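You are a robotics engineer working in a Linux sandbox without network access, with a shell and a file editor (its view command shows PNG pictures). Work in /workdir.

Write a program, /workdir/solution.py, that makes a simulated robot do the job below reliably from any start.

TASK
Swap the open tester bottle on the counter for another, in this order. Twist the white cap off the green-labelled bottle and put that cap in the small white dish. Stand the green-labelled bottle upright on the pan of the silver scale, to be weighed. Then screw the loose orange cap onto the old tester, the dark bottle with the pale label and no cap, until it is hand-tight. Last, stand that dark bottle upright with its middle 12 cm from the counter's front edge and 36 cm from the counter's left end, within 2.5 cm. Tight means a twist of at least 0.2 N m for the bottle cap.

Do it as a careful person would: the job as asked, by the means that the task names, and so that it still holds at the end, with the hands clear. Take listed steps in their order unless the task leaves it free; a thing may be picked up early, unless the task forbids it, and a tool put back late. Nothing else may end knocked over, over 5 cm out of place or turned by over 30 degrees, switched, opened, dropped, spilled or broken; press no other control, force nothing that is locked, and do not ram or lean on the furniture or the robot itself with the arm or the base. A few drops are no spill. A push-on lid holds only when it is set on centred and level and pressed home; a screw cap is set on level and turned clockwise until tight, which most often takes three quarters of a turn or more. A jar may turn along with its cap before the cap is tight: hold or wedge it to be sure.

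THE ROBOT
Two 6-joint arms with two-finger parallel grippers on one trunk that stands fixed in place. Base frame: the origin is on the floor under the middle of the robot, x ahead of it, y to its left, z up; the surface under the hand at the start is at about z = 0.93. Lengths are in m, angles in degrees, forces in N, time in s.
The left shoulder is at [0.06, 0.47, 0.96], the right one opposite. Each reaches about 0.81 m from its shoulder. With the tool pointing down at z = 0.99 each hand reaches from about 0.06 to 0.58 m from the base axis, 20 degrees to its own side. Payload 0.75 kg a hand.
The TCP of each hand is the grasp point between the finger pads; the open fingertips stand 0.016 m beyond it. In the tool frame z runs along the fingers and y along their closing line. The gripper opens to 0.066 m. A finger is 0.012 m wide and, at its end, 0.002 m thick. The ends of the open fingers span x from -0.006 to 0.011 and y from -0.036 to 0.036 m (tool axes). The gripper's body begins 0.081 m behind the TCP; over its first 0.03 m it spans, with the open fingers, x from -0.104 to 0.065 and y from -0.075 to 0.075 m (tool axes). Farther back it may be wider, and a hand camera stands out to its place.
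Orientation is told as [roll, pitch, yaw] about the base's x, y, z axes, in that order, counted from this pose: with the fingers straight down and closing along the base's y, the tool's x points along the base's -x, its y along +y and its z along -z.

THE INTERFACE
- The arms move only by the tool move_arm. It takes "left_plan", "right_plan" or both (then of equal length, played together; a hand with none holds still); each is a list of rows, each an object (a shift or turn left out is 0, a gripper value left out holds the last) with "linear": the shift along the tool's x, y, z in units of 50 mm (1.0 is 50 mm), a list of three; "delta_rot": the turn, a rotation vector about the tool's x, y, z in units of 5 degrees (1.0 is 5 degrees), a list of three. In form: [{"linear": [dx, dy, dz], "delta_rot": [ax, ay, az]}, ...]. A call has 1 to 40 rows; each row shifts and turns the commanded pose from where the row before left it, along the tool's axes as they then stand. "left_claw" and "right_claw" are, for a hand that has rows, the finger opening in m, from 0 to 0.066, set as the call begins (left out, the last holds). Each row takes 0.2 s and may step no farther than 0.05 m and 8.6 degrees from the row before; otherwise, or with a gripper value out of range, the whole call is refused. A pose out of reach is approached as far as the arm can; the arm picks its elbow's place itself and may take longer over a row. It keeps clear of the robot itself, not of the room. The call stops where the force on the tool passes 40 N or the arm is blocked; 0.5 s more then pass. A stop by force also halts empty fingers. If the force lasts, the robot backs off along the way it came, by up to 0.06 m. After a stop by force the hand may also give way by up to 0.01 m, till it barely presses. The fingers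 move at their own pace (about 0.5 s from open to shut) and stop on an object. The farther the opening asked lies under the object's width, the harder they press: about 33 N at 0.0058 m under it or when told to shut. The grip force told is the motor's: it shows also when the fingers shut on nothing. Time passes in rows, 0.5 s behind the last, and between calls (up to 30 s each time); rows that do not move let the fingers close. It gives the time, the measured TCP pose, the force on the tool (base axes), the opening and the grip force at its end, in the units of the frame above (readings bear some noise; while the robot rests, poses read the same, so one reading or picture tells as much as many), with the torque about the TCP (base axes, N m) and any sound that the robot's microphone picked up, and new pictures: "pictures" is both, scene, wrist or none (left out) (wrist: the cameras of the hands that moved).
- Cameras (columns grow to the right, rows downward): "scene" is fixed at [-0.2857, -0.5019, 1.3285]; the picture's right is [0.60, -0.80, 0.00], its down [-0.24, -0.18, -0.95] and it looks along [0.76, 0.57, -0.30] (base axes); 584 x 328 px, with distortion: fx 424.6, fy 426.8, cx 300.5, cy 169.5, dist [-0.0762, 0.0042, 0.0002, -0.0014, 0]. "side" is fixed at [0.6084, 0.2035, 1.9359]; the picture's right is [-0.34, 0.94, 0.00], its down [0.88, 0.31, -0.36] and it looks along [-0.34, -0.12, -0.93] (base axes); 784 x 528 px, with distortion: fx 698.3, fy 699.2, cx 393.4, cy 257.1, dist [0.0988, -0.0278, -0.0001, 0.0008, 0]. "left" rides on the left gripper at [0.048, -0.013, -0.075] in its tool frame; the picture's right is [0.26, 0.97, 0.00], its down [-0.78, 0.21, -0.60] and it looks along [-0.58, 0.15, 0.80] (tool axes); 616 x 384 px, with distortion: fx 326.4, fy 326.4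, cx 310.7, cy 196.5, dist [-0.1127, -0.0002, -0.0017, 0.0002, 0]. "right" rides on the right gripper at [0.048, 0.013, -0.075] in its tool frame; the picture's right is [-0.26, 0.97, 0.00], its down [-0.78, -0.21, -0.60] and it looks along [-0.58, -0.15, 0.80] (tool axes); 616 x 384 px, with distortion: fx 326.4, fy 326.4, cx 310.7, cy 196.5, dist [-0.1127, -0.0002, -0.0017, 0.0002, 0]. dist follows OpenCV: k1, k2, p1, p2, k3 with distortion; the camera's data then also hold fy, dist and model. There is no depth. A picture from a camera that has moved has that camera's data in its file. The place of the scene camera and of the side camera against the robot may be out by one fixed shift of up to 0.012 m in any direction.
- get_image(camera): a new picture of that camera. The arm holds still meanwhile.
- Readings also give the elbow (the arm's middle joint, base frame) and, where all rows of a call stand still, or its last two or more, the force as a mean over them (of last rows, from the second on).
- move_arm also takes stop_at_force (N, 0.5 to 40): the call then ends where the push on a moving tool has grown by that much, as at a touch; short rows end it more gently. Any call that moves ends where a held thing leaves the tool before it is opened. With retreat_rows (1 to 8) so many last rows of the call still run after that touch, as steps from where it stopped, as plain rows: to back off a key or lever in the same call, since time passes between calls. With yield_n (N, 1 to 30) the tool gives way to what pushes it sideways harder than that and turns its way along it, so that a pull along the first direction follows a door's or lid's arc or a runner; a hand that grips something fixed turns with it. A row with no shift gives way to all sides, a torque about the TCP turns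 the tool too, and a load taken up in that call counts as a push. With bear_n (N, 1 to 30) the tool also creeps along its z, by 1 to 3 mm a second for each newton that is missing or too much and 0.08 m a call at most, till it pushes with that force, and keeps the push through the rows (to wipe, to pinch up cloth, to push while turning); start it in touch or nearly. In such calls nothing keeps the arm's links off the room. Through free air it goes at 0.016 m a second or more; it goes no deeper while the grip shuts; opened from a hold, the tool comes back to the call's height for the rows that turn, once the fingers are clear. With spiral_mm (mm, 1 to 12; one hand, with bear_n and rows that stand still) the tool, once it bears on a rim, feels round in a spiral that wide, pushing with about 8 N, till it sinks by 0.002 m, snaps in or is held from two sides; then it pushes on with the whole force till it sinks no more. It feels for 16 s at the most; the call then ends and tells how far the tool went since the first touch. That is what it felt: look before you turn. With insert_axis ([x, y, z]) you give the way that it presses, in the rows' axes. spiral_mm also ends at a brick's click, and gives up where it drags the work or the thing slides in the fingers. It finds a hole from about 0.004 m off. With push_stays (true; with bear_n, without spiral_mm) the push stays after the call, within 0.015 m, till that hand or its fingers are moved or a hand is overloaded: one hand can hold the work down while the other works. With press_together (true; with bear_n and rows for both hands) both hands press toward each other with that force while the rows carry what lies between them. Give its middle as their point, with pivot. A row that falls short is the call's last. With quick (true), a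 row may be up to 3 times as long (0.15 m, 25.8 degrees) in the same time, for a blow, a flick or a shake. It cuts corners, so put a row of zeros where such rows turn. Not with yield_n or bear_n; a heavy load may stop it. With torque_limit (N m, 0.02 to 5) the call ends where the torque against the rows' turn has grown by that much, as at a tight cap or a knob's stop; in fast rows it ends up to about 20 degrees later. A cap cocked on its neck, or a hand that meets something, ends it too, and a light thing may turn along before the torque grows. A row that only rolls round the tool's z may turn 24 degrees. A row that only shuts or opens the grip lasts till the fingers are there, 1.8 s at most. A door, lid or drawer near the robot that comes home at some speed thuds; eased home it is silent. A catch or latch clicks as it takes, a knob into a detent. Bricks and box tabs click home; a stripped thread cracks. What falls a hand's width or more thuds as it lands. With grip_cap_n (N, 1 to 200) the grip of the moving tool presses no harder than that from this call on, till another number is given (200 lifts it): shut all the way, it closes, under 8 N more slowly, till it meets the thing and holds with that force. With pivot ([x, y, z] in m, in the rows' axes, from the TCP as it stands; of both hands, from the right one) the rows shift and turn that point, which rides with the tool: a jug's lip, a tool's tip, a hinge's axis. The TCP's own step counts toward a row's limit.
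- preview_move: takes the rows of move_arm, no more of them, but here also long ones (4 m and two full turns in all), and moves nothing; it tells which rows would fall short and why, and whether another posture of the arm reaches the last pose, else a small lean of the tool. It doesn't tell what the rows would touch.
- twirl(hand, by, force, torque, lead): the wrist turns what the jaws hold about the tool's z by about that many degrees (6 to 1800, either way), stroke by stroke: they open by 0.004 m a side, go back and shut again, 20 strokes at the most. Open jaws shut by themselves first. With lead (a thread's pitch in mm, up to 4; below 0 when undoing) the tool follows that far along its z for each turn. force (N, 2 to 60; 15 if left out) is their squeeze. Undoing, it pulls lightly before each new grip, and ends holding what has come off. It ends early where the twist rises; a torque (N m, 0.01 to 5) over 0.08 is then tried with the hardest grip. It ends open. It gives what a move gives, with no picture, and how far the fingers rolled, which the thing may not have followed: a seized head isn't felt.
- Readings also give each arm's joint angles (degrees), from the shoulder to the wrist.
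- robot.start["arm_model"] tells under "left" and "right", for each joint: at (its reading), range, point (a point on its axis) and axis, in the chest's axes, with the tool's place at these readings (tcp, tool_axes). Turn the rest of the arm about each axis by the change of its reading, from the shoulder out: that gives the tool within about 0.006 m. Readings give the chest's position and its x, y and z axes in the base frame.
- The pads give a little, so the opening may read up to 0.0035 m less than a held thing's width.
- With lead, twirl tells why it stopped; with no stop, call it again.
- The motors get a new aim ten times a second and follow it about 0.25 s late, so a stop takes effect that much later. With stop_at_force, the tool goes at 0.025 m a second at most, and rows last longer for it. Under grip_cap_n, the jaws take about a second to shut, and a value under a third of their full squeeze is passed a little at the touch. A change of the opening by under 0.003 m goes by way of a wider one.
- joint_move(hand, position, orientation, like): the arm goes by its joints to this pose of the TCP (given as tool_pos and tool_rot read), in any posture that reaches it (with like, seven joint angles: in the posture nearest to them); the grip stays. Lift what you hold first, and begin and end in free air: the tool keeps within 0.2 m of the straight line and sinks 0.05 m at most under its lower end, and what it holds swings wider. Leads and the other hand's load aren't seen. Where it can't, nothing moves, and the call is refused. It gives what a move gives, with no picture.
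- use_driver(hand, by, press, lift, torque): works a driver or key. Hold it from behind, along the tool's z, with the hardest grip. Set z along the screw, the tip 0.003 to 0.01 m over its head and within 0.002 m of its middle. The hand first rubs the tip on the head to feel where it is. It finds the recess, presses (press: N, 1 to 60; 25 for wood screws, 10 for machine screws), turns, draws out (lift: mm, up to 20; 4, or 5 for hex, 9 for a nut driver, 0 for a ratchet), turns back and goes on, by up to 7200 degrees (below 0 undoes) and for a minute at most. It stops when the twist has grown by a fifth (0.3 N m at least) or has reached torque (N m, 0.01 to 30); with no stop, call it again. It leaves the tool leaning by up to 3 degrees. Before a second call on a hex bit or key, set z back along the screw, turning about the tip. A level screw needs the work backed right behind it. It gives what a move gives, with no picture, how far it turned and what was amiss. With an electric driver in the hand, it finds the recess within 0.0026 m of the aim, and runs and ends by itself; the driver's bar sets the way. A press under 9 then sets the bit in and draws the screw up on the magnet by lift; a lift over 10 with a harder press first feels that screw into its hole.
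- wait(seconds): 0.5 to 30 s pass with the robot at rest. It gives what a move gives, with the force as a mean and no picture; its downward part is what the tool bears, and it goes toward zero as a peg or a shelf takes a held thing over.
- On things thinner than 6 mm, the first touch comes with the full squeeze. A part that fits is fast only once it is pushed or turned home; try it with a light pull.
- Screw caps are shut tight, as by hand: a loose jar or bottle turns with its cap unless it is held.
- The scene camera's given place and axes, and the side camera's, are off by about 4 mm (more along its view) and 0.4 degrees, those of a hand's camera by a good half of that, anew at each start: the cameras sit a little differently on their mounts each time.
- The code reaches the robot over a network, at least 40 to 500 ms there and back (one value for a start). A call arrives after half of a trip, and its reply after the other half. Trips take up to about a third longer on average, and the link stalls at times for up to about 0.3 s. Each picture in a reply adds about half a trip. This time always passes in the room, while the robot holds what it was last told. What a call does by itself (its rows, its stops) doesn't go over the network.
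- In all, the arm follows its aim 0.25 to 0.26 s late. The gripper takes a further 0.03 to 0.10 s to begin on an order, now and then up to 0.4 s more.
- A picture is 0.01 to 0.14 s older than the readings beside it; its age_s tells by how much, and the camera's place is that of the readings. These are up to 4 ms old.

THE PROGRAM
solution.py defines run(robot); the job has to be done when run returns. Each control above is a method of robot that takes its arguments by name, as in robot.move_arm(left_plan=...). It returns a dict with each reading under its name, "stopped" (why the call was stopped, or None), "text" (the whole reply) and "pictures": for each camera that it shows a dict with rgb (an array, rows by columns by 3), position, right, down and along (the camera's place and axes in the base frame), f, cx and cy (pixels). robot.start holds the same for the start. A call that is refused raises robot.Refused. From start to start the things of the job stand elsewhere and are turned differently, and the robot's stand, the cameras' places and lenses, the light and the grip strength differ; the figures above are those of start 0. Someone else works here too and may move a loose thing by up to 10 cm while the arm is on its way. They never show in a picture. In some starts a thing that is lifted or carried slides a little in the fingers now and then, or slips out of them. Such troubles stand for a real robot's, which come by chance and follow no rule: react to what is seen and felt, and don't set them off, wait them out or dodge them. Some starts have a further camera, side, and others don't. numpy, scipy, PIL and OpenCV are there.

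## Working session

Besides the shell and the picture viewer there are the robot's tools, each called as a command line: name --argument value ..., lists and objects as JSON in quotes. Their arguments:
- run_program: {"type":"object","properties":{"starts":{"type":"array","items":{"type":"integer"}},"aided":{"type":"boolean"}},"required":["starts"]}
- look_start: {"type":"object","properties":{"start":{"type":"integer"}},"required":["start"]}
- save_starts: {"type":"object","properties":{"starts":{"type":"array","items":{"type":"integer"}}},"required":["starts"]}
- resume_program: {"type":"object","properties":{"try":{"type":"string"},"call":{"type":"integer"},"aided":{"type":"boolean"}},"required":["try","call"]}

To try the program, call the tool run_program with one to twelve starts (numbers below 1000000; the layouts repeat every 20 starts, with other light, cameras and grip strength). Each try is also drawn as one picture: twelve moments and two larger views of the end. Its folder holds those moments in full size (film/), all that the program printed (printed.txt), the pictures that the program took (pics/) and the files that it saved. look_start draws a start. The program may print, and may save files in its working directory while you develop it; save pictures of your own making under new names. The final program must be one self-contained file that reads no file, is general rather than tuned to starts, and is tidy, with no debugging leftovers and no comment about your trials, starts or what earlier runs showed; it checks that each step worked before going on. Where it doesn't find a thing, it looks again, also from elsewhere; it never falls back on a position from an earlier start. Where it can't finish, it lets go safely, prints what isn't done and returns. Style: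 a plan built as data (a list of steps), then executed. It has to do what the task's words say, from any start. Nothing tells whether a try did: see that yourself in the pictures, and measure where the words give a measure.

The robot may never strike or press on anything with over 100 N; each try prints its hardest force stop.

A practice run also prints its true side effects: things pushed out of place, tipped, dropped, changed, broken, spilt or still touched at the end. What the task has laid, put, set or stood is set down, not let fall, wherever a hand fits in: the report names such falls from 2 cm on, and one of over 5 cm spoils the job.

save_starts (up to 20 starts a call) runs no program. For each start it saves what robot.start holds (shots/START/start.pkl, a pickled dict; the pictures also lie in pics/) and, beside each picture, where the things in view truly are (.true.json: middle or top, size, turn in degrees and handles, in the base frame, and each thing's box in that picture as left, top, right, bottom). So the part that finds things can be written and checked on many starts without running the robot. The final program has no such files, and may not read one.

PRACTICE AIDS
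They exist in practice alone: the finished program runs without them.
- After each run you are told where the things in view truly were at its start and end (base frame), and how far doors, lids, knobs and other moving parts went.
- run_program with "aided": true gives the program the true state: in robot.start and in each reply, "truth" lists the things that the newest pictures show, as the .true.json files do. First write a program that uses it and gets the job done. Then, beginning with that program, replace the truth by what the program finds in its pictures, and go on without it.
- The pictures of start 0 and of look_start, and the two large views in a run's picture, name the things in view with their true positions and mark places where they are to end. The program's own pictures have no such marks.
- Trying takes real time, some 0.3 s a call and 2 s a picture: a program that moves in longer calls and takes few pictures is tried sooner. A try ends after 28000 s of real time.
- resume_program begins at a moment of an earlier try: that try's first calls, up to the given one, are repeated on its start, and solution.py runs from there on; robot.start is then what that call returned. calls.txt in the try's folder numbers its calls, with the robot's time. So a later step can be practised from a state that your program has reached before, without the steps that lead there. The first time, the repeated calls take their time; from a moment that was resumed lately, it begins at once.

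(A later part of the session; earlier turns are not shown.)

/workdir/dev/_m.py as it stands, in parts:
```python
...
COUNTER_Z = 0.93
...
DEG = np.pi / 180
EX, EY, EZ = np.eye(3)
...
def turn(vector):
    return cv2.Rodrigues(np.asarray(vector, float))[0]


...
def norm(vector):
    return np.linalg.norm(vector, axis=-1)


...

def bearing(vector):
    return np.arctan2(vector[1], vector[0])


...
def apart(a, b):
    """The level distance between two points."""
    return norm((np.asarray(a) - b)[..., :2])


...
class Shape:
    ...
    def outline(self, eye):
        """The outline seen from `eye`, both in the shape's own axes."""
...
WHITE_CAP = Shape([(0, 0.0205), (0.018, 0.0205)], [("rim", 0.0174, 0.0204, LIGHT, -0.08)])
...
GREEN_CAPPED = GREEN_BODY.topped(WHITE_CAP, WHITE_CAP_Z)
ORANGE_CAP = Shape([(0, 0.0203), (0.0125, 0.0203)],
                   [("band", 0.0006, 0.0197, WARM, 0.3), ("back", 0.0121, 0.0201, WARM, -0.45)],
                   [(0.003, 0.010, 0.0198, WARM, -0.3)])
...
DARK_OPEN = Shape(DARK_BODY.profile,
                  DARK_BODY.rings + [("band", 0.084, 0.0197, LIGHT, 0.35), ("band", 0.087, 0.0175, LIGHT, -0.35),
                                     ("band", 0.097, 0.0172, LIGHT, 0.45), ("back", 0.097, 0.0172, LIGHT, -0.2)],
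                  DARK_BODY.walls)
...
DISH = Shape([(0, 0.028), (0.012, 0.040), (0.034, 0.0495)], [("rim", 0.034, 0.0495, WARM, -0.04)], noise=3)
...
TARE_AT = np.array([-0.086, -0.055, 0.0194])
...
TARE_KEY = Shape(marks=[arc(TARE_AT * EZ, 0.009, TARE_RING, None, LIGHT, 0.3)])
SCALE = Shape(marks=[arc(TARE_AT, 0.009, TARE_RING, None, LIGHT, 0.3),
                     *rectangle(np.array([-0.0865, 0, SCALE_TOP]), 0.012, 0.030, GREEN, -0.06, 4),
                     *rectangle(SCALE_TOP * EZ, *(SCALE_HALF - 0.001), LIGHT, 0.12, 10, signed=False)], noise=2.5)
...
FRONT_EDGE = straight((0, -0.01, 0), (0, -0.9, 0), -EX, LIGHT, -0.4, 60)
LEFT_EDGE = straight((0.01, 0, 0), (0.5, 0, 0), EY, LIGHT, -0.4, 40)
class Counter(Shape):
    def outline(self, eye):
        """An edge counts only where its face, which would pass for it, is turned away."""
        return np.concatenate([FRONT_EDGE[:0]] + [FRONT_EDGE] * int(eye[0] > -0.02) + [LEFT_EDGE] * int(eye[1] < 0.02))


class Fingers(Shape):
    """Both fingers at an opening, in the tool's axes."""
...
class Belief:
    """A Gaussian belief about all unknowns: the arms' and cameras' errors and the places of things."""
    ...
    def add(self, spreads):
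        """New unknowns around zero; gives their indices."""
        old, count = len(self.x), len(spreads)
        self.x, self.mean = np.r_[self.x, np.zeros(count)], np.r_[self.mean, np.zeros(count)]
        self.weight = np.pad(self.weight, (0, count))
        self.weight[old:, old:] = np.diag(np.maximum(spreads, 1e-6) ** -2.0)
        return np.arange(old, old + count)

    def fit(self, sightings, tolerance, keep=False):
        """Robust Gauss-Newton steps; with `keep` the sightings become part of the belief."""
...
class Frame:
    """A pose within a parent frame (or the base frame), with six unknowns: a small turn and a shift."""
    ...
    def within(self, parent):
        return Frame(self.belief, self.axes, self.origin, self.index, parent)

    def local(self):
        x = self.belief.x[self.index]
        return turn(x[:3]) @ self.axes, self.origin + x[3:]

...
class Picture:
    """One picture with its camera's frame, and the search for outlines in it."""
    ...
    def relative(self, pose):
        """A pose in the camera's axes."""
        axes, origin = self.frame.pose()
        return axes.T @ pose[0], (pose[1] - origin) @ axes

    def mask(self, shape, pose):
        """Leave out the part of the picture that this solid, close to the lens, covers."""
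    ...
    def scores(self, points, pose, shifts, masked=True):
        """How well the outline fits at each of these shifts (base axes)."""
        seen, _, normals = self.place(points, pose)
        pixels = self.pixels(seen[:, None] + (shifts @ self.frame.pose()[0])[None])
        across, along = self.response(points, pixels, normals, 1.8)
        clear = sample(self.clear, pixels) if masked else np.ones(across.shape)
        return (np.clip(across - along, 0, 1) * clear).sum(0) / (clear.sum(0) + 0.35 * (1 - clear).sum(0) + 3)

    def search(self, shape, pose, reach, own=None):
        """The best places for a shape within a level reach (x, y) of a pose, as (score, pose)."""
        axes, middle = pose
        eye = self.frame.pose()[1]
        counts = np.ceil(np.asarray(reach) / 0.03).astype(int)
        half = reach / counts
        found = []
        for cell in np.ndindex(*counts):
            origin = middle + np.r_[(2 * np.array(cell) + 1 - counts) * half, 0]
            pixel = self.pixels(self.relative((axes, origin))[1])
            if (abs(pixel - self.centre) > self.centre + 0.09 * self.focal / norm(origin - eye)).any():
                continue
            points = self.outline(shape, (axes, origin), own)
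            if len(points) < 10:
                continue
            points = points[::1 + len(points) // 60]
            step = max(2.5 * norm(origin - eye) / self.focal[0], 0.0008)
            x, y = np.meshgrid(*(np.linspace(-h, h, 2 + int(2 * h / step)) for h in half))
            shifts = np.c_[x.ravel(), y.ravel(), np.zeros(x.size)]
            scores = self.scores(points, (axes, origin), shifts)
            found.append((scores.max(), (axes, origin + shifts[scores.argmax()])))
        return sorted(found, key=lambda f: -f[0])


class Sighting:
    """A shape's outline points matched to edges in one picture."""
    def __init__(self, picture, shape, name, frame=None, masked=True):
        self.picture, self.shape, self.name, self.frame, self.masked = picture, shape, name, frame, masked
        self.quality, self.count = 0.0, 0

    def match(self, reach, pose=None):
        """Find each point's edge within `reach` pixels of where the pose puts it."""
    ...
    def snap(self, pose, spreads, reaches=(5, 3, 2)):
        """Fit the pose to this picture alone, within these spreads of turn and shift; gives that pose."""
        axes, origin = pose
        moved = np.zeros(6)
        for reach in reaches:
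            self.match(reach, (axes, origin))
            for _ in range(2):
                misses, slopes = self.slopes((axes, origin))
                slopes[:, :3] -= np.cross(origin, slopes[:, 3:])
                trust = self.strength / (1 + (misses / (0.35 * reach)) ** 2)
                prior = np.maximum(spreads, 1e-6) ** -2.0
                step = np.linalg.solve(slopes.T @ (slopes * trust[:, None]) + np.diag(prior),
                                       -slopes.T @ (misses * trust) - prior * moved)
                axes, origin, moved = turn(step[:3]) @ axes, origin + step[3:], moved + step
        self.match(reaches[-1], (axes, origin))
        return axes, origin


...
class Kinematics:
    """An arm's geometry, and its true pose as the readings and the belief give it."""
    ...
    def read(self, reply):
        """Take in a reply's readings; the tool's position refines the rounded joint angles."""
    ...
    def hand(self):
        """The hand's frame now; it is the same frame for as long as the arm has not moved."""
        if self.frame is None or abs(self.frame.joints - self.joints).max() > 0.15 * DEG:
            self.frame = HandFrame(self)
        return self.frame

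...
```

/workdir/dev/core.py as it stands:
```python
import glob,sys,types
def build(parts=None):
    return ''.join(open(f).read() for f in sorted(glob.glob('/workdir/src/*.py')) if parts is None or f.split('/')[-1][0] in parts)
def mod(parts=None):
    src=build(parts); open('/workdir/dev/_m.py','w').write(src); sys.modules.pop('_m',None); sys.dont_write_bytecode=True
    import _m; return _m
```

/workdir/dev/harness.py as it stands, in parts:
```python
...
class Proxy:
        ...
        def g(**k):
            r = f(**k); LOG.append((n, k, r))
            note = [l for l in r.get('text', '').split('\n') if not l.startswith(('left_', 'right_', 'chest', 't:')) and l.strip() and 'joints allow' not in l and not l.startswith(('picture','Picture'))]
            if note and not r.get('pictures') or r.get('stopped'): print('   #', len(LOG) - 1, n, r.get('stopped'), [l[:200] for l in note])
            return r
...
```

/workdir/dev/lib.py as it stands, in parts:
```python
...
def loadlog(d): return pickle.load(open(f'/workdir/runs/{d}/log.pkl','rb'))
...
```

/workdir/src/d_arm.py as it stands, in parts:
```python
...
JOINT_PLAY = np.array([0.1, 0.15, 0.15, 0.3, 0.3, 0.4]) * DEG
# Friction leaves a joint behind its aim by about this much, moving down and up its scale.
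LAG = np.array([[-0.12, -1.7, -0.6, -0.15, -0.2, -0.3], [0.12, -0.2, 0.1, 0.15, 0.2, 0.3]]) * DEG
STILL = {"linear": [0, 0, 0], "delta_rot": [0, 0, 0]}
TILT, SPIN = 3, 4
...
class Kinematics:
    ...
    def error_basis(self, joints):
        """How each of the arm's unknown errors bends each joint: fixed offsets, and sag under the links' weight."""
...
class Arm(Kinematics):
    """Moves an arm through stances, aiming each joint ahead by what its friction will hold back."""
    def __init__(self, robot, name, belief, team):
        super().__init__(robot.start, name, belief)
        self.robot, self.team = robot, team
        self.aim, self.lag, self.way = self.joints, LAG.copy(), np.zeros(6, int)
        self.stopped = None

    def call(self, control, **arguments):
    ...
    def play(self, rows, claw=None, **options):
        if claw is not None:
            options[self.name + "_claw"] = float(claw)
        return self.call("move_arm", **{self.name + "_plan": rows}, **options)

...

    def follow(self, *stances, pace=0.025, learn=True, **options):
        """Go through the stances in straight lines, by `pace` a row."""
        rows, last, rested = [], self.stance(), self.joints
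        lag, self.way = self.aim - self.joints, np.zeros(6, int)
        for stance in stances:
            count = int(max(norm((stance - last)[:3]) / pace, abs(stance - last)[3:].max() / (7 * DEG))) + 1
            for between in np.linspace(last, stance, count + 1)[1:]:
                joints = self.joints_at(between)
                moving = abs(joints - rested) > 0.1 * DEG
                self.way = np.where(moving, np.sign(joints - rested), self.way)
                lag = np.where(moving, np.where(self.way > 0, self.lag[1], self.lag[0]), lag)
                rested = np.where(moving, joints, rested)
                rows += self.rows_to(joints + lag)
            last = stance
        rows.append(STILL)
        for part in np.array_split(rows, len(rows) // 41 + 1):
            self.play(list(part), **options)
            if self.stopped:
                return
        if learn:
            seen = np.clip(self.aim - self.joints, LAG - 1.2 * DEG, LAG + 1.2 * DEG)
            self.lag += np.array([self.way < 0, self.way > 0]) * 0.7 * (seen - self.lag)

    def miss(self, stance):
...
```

View /workdir/v/a.png

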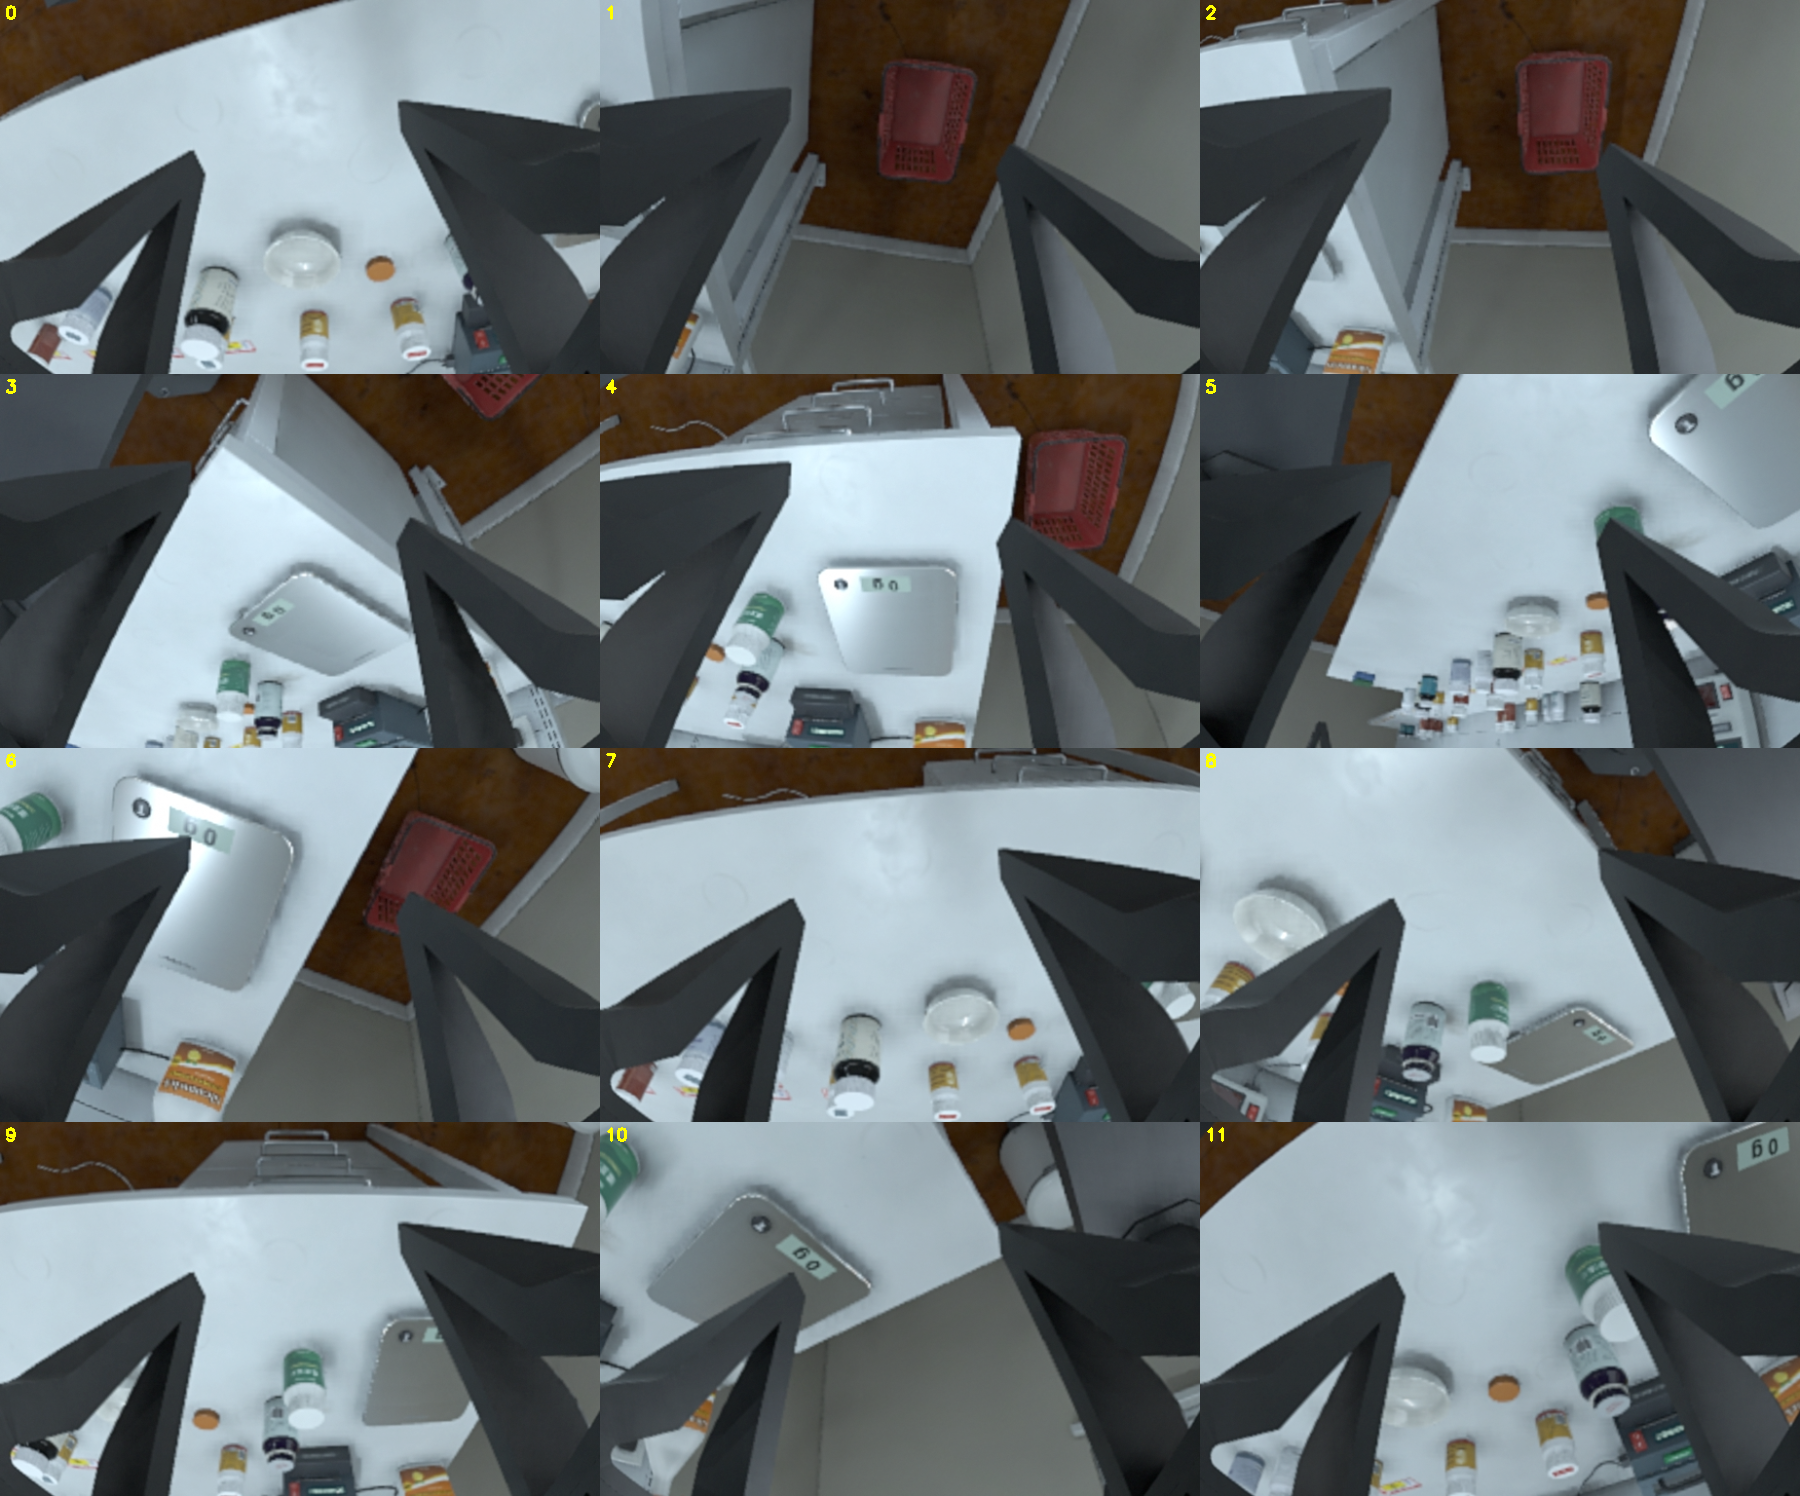

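```bash
cd /workdir; cat > dev/det.py <<'E'
import sys;sys.path.insert(0,'/workdir/dev')
import core,lib,time
m=core.mod('abcd')
from _m import *
np.set_printoptions(precision=3,suppress=True,linewidth=170)
def true_places(st):
    T={}
    for t in st['truth']:
        k={'spirulina bottle':'green','lutein bottle':'dark','sample dish':'dish','scale tare button':'key'}.get(t['name'])
        if k: T[k]=np.array(t['centre'][:2])
    T['orange']=T['green']+[.12,-.15]; T['key']=T['green']+[-.056,.125]
    return T
SH={'green':GREEN_CAPPED,'dark':DARK_OPEN,'orange':ORANGE_CAP,'dish':DISH,'key':TARE_KEY}
if __name__=='__main__':
  for d in sys.argv[1:]:
    L=lib.loadlog(d); st=L[0][2]; B=Belief(); A={h:Kinematics(st,h,B) for h in('left','right')}; T=true_places(st); t0=time.time()
    R={k:[] for k in SH}
    for i,(n,a,r) in enumerate(L):
        for h,shot in r['pictures'].items():
            if h not in A: continue
            arm=A[h]; arm.read(r); H=arm.hand(); p=Picture(shot,arm.camera.within(H))
            F=Fingers(arm.opening); f=Sighting(p,F,'f',H,masked=False)
            pose=H.pose(); g=np.mgrid[-3:4,-3:4,-3:4].reshape(3,-1).T*.0015
            sc=p.scores(p.outline(F,pose),pose,g,False); f.snap((pose[0],pose[1]+g[sc.argmax()]),[.004]*3+[.003]*3)
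            if f.quality>.4: B.fit([f],2,keep=True)
            p.mask(F,H.pose())
            for k,s in SH.items():
                good,bad=(0,0),(0,0)
                for sc,pose in p.search(s,(np.eye(3),np.array([.48,0,.93])),np.array([.27,.6]))[:4]:
                    o=Sighting(p,s,k); pose=o.snap(pose,[.05]*3+[.006]*3)
                    v=(round(float(o.quality),2),o.count)
                    if apart(pose[1],np.r_[T[k],0])<.045: good=max(good,v)
                    else: bad=max(bad,v)
                R[k].append((good,bad))
    print(d,round(time.time()-t0))
    for k in R: print(f'{k:7}',' '.join(f'{g[0]*100:2.0f}:{g[1]:<3}/{b[0]*100:2.0f}:{b[1]:<3}' for g,b in R[k]))
E
python3 dev/det.py 005_start2 005_start7 005_start3
```

```text
005_start2 19
green    0:0  /31:24   0:0  /34:15   0:0  /22:17  81:71 /30:29  80:71 /26:20  67:18 /34:29  73:25 /22:17   0:0  /31:27  73:69 /34:32  74:69 /28:26  72:27 /22:6   61:39 /27:26 
dark     0:0  /27:21   0:0  /31:15   0:0  /29:41  72:93 /32:54  65:84 /34:48   0:0  /24:30   0:0  /44:12   0:0  /37:12  83:108/36:48  67:86 /32:45   0:0  /39:13  77:101/32:25 
orange  64:34 /32:18   0:0  /22:14   0:0  /31:9   28:15 /32:14  46:10 /23:16  62:20 / 0:0    0:0  /24:8   69:38 /30:17   0:0  / 4:3   66:35 /16:17   0:0  /14:6   61:33 /32:19 
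dish    74:24 /29:8    0:0  /37:12   0:0  /53:7    0:0  /60:22   0:0  /50:4   72:23 /57:16   0:0  /39:9   76:24 /25:7   67:15 /50:6    0:0  /36:5    0:0  /30:8   67:14 /29:8  
key      0:0  /50:10   0:0  /33:6    0:0  /43:3    0:0  /65:12  78:14 /41:8   78:14 /64:12  78:14 /49:9    0:0  /45:9   45:11 /55:10   0:0  /48:10  37:10 /48:9    0:0  /54:12 
005_start7 18
green    0:0  /22:17  77:45 /18:17  73:27 /22:17  69:39 /76:23   0:0  /36:24   0:0  /31:25  68:53 /32:32   0:0  /28:25  71:64 /48:41   0:0  /31:24  75:71 /31:24   0:0  /31:24 
dark     0:0  /29:39  69:89 /29:26  75:96 /42:22   0:0  /62:17  87:78 / 0:0    0:0  /46:67  86:108/23:35   0:0  /30:46  74:92 /38:49   0:0  /22:32  67:46 /39:53   0:0  /32:17 
orange   0:0  /33:16   0:0  /32:9    0:0  /50:13  73:38 /42:24  72:38 /35:18   0:0  /44:22  71:36 /32:20   0:0  /32:15  72:38 / 0:0   73:38 /28:17  66:21 /46:15   0:0  /49:26 
dish     0:0  /39:13   0:0  /45:5    0:0  /44:4   75:24 /64:18  71:21 /34:10   0:0  /49:14  71:13 /50:5    0:0  /33:5   66:24 /40:9   77:24 /38:12  83:24 /37:11  73:12 /58:7  
key      0:0  /48:12   0:0  /50:9   77:14 /50:9    0:0  /61:11   0:0  /48:10   0:0  /60:11   0:0  /56:10   0:0  /54:13   0:0  /65:12   0:0  /47:10  65:13 /44:9    0:0  /65:12 
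005_start3 20
green    0:0  /34:18   0:0  /67:10   0:0  /29:15   0:0  /68:57   0:0  /22:16  75:70 /20:18   0:0  /29:6    0:0  /31:24  74:70 /33:21  73:71 /37:20   0:0  /19:4   66:66 /31:24 
dark    84:60 /26:36   0:0  /55:12   0:0  /31:26  23:29 /44:40   0:0  /19:24  68:79 /33:47   0:0  /36:10   0:0  /27:35  86:86 /36:49  60:78 /36:50   0:0  /18:19  67:90 /32:45 
orange  70:37 /42:23   0:0  /26:15   0:0  /22:15   0:0  /77:37   0:0  /12:6   36:21 /34:15   0:0  /11:11  69:35 /38:23  35:7  /30:18   0:0  /28:14   0:0  / 7:6   68:35 /37:22 
dish    86:24 /42:7    0:0  /36:12   0:0  /55:6    0:0  /53:8    0:0  /53:15  71:17 /39:11   0:0  /27:7   80:17 /50:6   79:15 /33:5   84:24 /46:6    0:0  /33:3   86:24 /44:7  
key      0:0  /55:13   0:0  /33:6    0:0  /39:7   74:14 /55:10  51:10 /46:9   78:14 /50:9    0:0  /32:7    0:0  /39:8    0:0  /50:5    0:0  /50:9   55:6  /33:6    0:0  /44:8  
```

```bash
cd /workdir; python3 - <<'E'
s=open('src/d_arm.py').read()
s=s.replace('''# Friction leaves a joint behind its aim by about this much, moving down and up its scale.
LAG = np.array([[-0.12, -1.7, -0.6, -0.15, -0.2, -0.3], [0.12, -0.2, 0.1, 0.15, 0.2, 0.3]]) * DEG
''','''# Friction leaves a joint behind its aim by about this much, moving down and up its scale,
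# and the shoulder by more for each N m that it bears.
LAG = np.array([[-0.12, -0.6, -0.65, -0.1, -0.25, -0.2], [0.12, 0.5, 0.1, 0.1, 0.15, 0.2]]) * DEG
LOAD_LAG = np.outer([-0.24, -0.12], np.eye(6)[1]) * DEG
''')
s=s.replace('''                lag = np.where(moving, np.where(self.way > 0, self.lag[1], self.lag[0]), lag)
''','''                down, up = self.lags(joints)
                lag = np.where(moving, np.where(self.way > 0, up, down), lag)
''')
s=s.replace('''            seen = np.clip(self.aim - self.joints, LAG - 1.2 * DEG, LAG + 1.2 * DEG)
            self.lag += np.array([self.way < 0, self.way > 0]) * 0.7 * (seen - self.lag)
''','''            surprise = np.array([self.way < 0, self.way > 0]) * (self.aim - self.joints - self.lags(self.joints))
            self.lag = np.clip(self.lag + 0.5 * surprise, LAG - 0.8 * DEG, LAG + 0.8 * DEG)
''')
s=s.replace('''    def follow(self''','''    def lags(self, joints):
        return self.lag + LOAD_LAG * self.error_basis(joints)[1, 6]

    def follow(self''')
s=s.replace("self.stopped = None\n","self.stopped, self.load = None, None\n")
open('src/d_arm.py','w').write(s)

s=open('src/a_head.py').read()
s=s.replace('''def bearing(''','''def composed(outer, inner):
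    """Poses are (axes, origin); `inner` is given in the axes of `outer`."""
    return outer[0] @ inner[0], outer[1] + outer[0] @ inner[1]


def seen_from(outer, pose):
    return outer[0].T @ pose[0], (pose[1] - outer[1]) @ outer[0]


def bearing(''')
open('src/a_head.py','w').write(s)

s=open('src/c_est.py').read()
s=s.replace('''        axes, origin = self.frame.pose()
        return axes.T @ pose[0], (pose[1] - origin) @ axes
''','''        return seen_from(self.frame.pose(), pose)
''')
s=s.replace('''    def search(self''','''    def nudged(self, shape, pose, reach, own=None, masked=True):
        """The pose shifted, by up to `reach` along each of the base's axes, to where the shape fits best."""
        points = self.outline(shape, pose, own)
        if not len(points):
            return pose
        step = max(2.5 * norm(self.relative(pose)[1]) / self.focal[0], 0.001)
        shifts = np.stack(np.meshgrid(*(np.linspace(-r, r, 1 + 2 * int(r / step + 0.5)) for r in reach)), -1).reshape(-1, 3)
        scores = self.scores(points[::1 + len(points) // 80], pose, shifts, masked)
        return pose[0], pose[1] + shifts[(scores - 0.03 * norm(shifts) / max(reach)).argmax()]

    def search(self''')
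s=s.replace('''        self.quality, self.count = 0.0, 0

    def match''','''        self.quality, self.count, self.pose = 0.0, 0, None

    @property
    def sure(self):
        return self.quality > 0.42 and self.count >= 12

    @property
    def weight(self):
        return self.quality ** 2 * self.count

    def match''')
s=s.replace('''within these spreads of turn and shift; gives that pose."""''','''within these spreads of turn and shift."""''')
s=s.replace('''        self.match(reaches[-1], (axes, origin))
        return axes, origin''','''        self.pose = axes, origin
        return self.match(reaches[-1], self.pose)''')
open('src/c_est.py','w').write(s)
E
cat > src/e_world.py <<'E'


# ---------------------------------------------------------------- the things and where they are

UPRIGHT = np.eye(3)
SEARCH_MIDDLE, SEARCH_REACH = np.array([0.48, 0, COUNTER_Z]), np.array([0.27, 0.6])
# Spreads of a pose's turn and shift: standing, lying anyhow on the counter, and as one uncalibrated picture shows it.
STANDING = [0.001, 0.001, 0, 0.01, 0.01, 0.0002]
FLAT = [0, 0, 0.05, 0.01, 0.01, 0]
ROUGH = [0.04] * 3 + [0.005] * 3


class Thing:
    """A thing's shape and its place, which is either in the room or in a hand."""

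    def __init__(self, name, shape, belief, spreads=STANDING):
        self.name, self.shape, self.belief, self.spreads = name, shape, belief, spreads
        self.base, self.arm, self.seen = None, None, False

    def put(self, pose, spreads=None, arm=None):
        """Start anew from this pose: in the base frame or, with an arm, in its tool's axes."""
        if self.arm:
            self.arm.load = None
        self.base, self.arm = Frame(self.belief, *pose, self.belief.add(spreads or self.spreads)), arm
        if arm:
            arm.load = self

    def frame(self):
        return self.base.within(self.arm.hand()) if self.arm else self.base

    def pose(self):
        return composed(self.arm.pose(), self.base.local()) if self.arm else self.base.local()

    @property
    def at(self):
        return self.pose()[1]

    def point(self, local):
        axes, origin = self.pose()
        return origin + axes @ local


class World:
    """What the hands' cameras have shown of the things and the arms."""

    def __init__(self, robot):
        self.belief, self.arms = Belief(), []
        self.arms += [Arm(robot, name, self.belief, self.arms) for name in ("left", "right")]
        self.green = Thing("green-labelled bottle", GREEN_CAPPED, self.belief)
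        self.dark = Thing("dark bottle", DARK_OPEN, self.belief)
        self.white = Thing("white cap", WHITE_CAP, self.belief)
        self.orange = Thing("orange cap", ORANGE_CAP, self.belief)
        self.dish = Thing("dish", DISH, self.belief)
        self.scale = Thing("scale", SCALE, self.belief, FLAT)
        self.counter = Thing("counter", Counter(), self.belief, FLAT)

    @property
    def things(self):
        """The things whose places are known; a cap on its bottle counts as part of that."""
        every = self.green, self.dark, self.white, self.orange, self.dish, self.scale, self.counter
        return [thing for thing in every if thing.base]

    def pictures(self, *arms):
        reply = arms[0].call("move_arm", pictures="wrist", **{arm.name + "_plan": [STILL] for arm in arms})
        return [self.picture(arm, reply["pictures"][arm.name]) for arm in arms]

    def picture(self, arm, shot):
        """Empty, wide open fingers show how the camera sits on the hand; what they cover is left out."""
        hand, fingers = arm.hand(), Fingers(arm.opening)
        picture = Picture(shot, arm.camera.within(hand))
        if not self.counter.base:
            sighting = Sighting(picture, fingers, "fingers", hand, masked=False)
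            sighting.snap(picture.nudged(fingers, hand.pose(), [0.005] * 3, masked=False), [0.004] * 3 + [0.003] * 3)
            if sighting.sure:
                self.belief.fit([sighting], 2, keep=True)
        picture.mask(fingers, hand.pose())
        return picture

    def block(self, picture):
        """Tell the picture what may hide what."""
        picture.solids = [(thing.name, thing.shape, thing.pose()) for thing in self.things]
        picture.solids += [("hand", Fingers(arm.opening), arm.pose()) for arm in self.arms if picture.frame.parent.arm is not arm]

    def sight(self, picture, thing, reach):
        """Look for a thing close to where it should be."""
        sighting, pose = Sighting(picture, thing.shape, thing.name, thing.frame()), thing.frame().pose()
        if thing is self.counter:
            return sighting.snap(pose, [0.01] * 3 + [0.004] * 3, (8, 4, 2))
        reach = [0.005] * 3 if thing.arm else [reach, reach, 0]
        return sighting.snap(picture.nudged(thing.shape, pose, reach, thing.name), ROUGH)

    def sightings(self, pictures, reach):
        for picture in pictures:
            self.block(picture)
        every = [self.sight(picture, thing, reach) for picture in pictures for thing in self.things]
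        return [sighting for sighting in every if sighting.sure]

    def refit(self, sightings, tolerances=(6, 2)):
        for tolerance in tolerances:
            self.belief.fit(sightings, tolerance)

    def candidates(self, picture, thing, middle, reach):
        """Fitted sightings of the best places for a thing in one picture."""
        self.block(picture)
        shape = TARE_KEY if thing is self.scale else thing.shape
        places = picture.search(shape, (UPRIGHT, middle), reach, thing.name)[:3]
        found = [Sighting(picture, shape, thing.name).snap(pose, ROUGH) for score, pose in places if score > 0.15]
        if thing is self.scale:
            found = [self.scale_around(key) for key in found if key.quality > 0.4]
        return [sighting for sighting in found if sighting.sure]

    def scale_around(self, key):
        """Turn the scale's outline about its tare key till it fits."""
        poses = [(axes, key.pose[1] - axes @ (TARE_AT * [1, 1, 0])) for axes in map(turn, np.outer(np.arange(180), 2 * DEG * EZ))]
        points = SCALE.outline(EZ)
        pose = max(poses, key=lambda p: key.picture.scores(points, p, np.zeros((1, 3)))[0])
        return Sighting(key.picture, SCALE, self.scale.name).snap(pose, ROUGH, (8, 5, 3, 2))

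    def find(self, thing, pictures, middle=SEARCH_MIDDLE, reach=SEARCH_REACH, agree=0.03):
        """Put the thing where most pictures agree on it; gives their sightings, none if it doesn't show."""
        found = [self.candidates(picture, thing, middle, reach) for picture in pictures]

        def backers(sighting):
            near = ([s for s in own if apart(s.pose[1], sighting.pose[1]) < agree] for own in found)
            return [max(own, key=lambda s: s.weight) for own in near if own]

        best = max((backers(s) for own in found for s in own), key=lambda b: sum(s.weight for s in b), default=[])
        if sum(s.quality - 0.35 for s in best) < 0.25:
            return []
        axes, origin = max(best, key=lambda s: s.weight).pose
        thing.put((turn(EZ * bearing(axes[:, 0])), np.r_[origin[:2], middle[2]]), np.add(thing.spreads, [0, 0, 0, agree, agree, 0]).tolist())
        for sighting in best:
            sighting.frame = thing.frame()
        return best

    def find_counter(self, pictures):
        """Slide each of the two edges over the pictures: the front one before the things, the left one beside them."""
        places = np.array([thing.at for thing in self.things])
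        nearest, leftmost = places[:, 0].min(), places[:, 1].max()
        corner = np.array([nearest, leftmost, COUNTER_Z])
        for edge, way, span in (FRONT_EDGE, -EX, 0.35), (LEFT_EDGE, EY, 0.5):
            shifts = np.outer(np.arange(0.03, span, 0.0015), way)
            total = np.zeros(len(shifts))
            for picture in pictures:
                inside = (corner + shifts - picture.frame.pose()[1]) @ way > -0.02
                total += inside * picture.scores(edge, (UPRIGHT, corner), shifts)
            if total.max() < 0.3:
                return False
            corner = corner + shifts[total.argmax()]
        self.counter.put((UPRIGHT, corner))
        return True

    def take_stock(self, pictures):
        """Find what is still missing in all pictures so far; gives the things that don't show."""
        sightings = self.sightings(pictures, 0.025)
        self.refit(sightings)
        wanted = self.green, self.dark, self.orange, self.dish, self.scale
        for thing in wanted:
            if not thing.base:
                sightings += self.find(thing, pictures, agree=0.07 if len(self.things) < 2 else 0.04)
                self.refit(sightings, (30, 8, 2))
        if self.things:
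            self.refit(self.sightings(pictures, 0.02))
            if not self.counter.base:
                self.find_counter(pictures)
        return [thing for thing in (*wanted, self.counter) if not thing.base]

    def keep(self, sightings):
        """Make these sightings part of the belief."""
        self.refit(sightings)
        self.belief.fit([sighting.match(3) for sighting in sightings], 1.2, keep=True)
E
cat > dev/t3.py <<'E'
import sys;sys.path.insert(0,'/workdir/dev')
import core,lib,time
m=core.mod('abcde')
from _m import *
np.set_printoptions(precision=1,suppress=True,linewidth=170)
def true_places(st):
    T={}
    for t in st['truth']:
        k={'spirulina bottle':'green','lutein bottle':'dark','sample dish':'dish'}.get(t['name'])
        if k: T[k]=np.array(t['centre'][:2])
    T['orange']=T['green']+[.12,-.15]; T['scale']=T['green']+[.03,.18]; T['counter']=T['green']+[-.22,.32]
    return T
class R: pass
if __name__=='__main__':
  for d in sys.argv[1:]:
    L=lib.loadlog(d); R.start=st=L[0][2]; W=World(R); T=true_places(st); t0=time.time(); P=[]
    for i,(n,a,r) in enumerate(L):
        for arm in W.arms:
            if arm.name in r['pictures'] and i: arm.read(r); P.append(W.picture(arm,r['pictures'][arm.name]))
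    miss=W.take_stock(P); S=W.sightings(P,.012); W.keep(S)
    print(d,round(time.time()-t0),[t.name for t in miss],' '.join(f'{k} {(getattr(W,k).at[:2]-T[k])*1e3}' for k in T if getattr(W,k).base),'yaw',np.degrees([bearing(t.pose()[0][:,0]) for t in(W.scale,W.counter) if t.base]))
    print('   ',[(a.name,W.belief.x[a.errors[:6]]/DEG) for a in W.arms],' | '.join(''.join(s.name[0]+s.name[1] +' ' for s in S if s.picture is p) for p in P))
E
python3 dev/t3.py 005_start2 005_start7 005_start3 005_start0 & python3 dev/t3.py 005_start11 005_start12 005_start13 005_start16; wait
```

```text
005_start11 21 [] green [-1.  -1.2] dish [-3.  -2.2] dark [ 0.7 -1.4] orange [-1.  -1.1] scale [-1.3  0.9] counter [-2.8  1.1] yaw [ 0.1 -0. ]
    [('left', array([ 0.1, -0. , -0.2, -1.5,  1.5, -1.4])), ('right', array([ 0.4, -0. , -0.2, -1.9,  1.2,  2. ]))]  | gr da or di sc  | sc co  | gr da or di sc  | sc co  | or di  | gr da di sc co  | gr da sc co  | sc co  | gr da or 
005_start12 22 [] green [2.5 1.8] dish [1.7 1.5] dark [4.5 2.3] orange [2.7 1.8] scale [0.7 3.9] counter [-2.4  1.8] yaw [0.6 0.4]
    [('left', array([-1.3, -0.6,  0.1,  2.1,  0.9, -0.1])), ('right', array([ 0.1, -0.6, -0. ,  0.7, -1. ,  0.5]))]  | gr da or di sc  | da sc co  | gr or di sc  | gr sc co  | or  | gr da di sc co  | gr da or sc  | gr sc co  | gr da or di 
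005_start13 22 [] green [ 5.1 -3.2] dish [ 2.3 -6.9] dark [ 6.5 -4.2] orange [ 4.5 -5.4] scale [ 5.3 -0.9] counter [4. 0.] yaw [-0.1 -0.3]
    [('left', array([ 1.1,  0.5, -0.4, -3.5, -0.2, -1.4])), ('right', array([ 0.7,  0. , -0.2, -3.3, -0.3, -3.4]))]  | gr da or di sc  | gr da sc co  | gr da or di  | gr da sc co  | or di  | gr da or di sc co  | gr da or sc  | gr sc co  | gr da or 
005_start16 23 [] green [ 0.4 -5. ] dish [-3.4 -3. ] dark [ 1.4 -6.8] orange [-2.3 -6.3] scale [ 2.1 -3.1] counter [2.7 0.5] yaw [-0.7 -0.8]
    [('left', array([ 0.9,  0.1, -0.2, -2.1, -1. ,  2.5])), ('right', array([-0.2, -0.1, -0.1, -1.6,  1.2,  0.9]))]  | gr da or sc  | sc co  | gr da or di sc  | sc co  | or di  | gr da sc co  | gr da di sc co  | sc co  | gr da or di sc 
005_start2 21 [] green [-4.2 -1. ] dish [-8.3 -2.1] dark [-2.8 -1.7] orange [-6.4 -1.7] scale [-3.7  0.7] counter [-6.8  3.7] yaw [-0.4 -0.5]
    [('left', array([-0.4, -0.9,  0.2,  1.5,  0.9, -4. ])), ('right', array([-0.8, -0.7,  0.1,  1.6,  1.9, -0. ]))]  | gr da or di sc  | gr da sc co  | gr or di sc co  | gr sc co  | or di  | gr da di sc co  | gr da or sc  | gr sc co  | gr da or di sc 
005_start7 23 [] green [-5.7  3.1] dish [-4.   2.8] dark [-4.1  4.4] orange [-4.5  4. ] scale [-7.7  4.2] counter [-10.    2.5] yaw [0.3 0.6]
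    [('left', array([-1.5, -0.7,  0.1,  2.7,  2. , -4.3])), ('right', array([-0.5, -0.8,  0.6,  2.4, -0.8, -3.2]))] gr da sc co  | gr or di sc  | da or di sc  | di  | gr da or di sc  |  | gr da or di sc co  | or di  | gr da or di sc co  | di 
005_start3 23 [] green [2.7 2.3] dish [2.3 1.5] dark [4.8 2.7] orange [3.6 3.4] scale [0.6 5.2] counter [-2.4  3.8] yaw [0.5 0.4]
    [('left', array([-0.3,  0. , -0.2, -1.7,  1.8,  0.6])), ('right', array([ 0.6, -0.1, -0.1, -0.9, -0.6,  1.2]))]  | gr da or sc  | sc co  | gr da or di sc  | sc co  | or di  | gr da di sc co  | gr da di sc co  | sc co  | gr da or di 
005_start0 23 [] green [ 5.1 -0.7] dish [ 2.6 -1.1] dark [ 6.8 -1.3] orange [ 4.7 -2.2] scale [4.4 1.5] counter [2.6 1.7] yaw [ 0.2 -0. ]
    [('left', array([-0.5, -0.4, -0. ,  0.5, -0.4, -3. ])), ('right', array([-0.3, -0.5,  0.1,  0.7, -0.9,  1.7]))]  | gr da or di sc  | gr da sc co  | gr da or di  | gr sc co  |  | gr da or di sc co  | gr da or sc  | gr sc co  | gr da or di 
```

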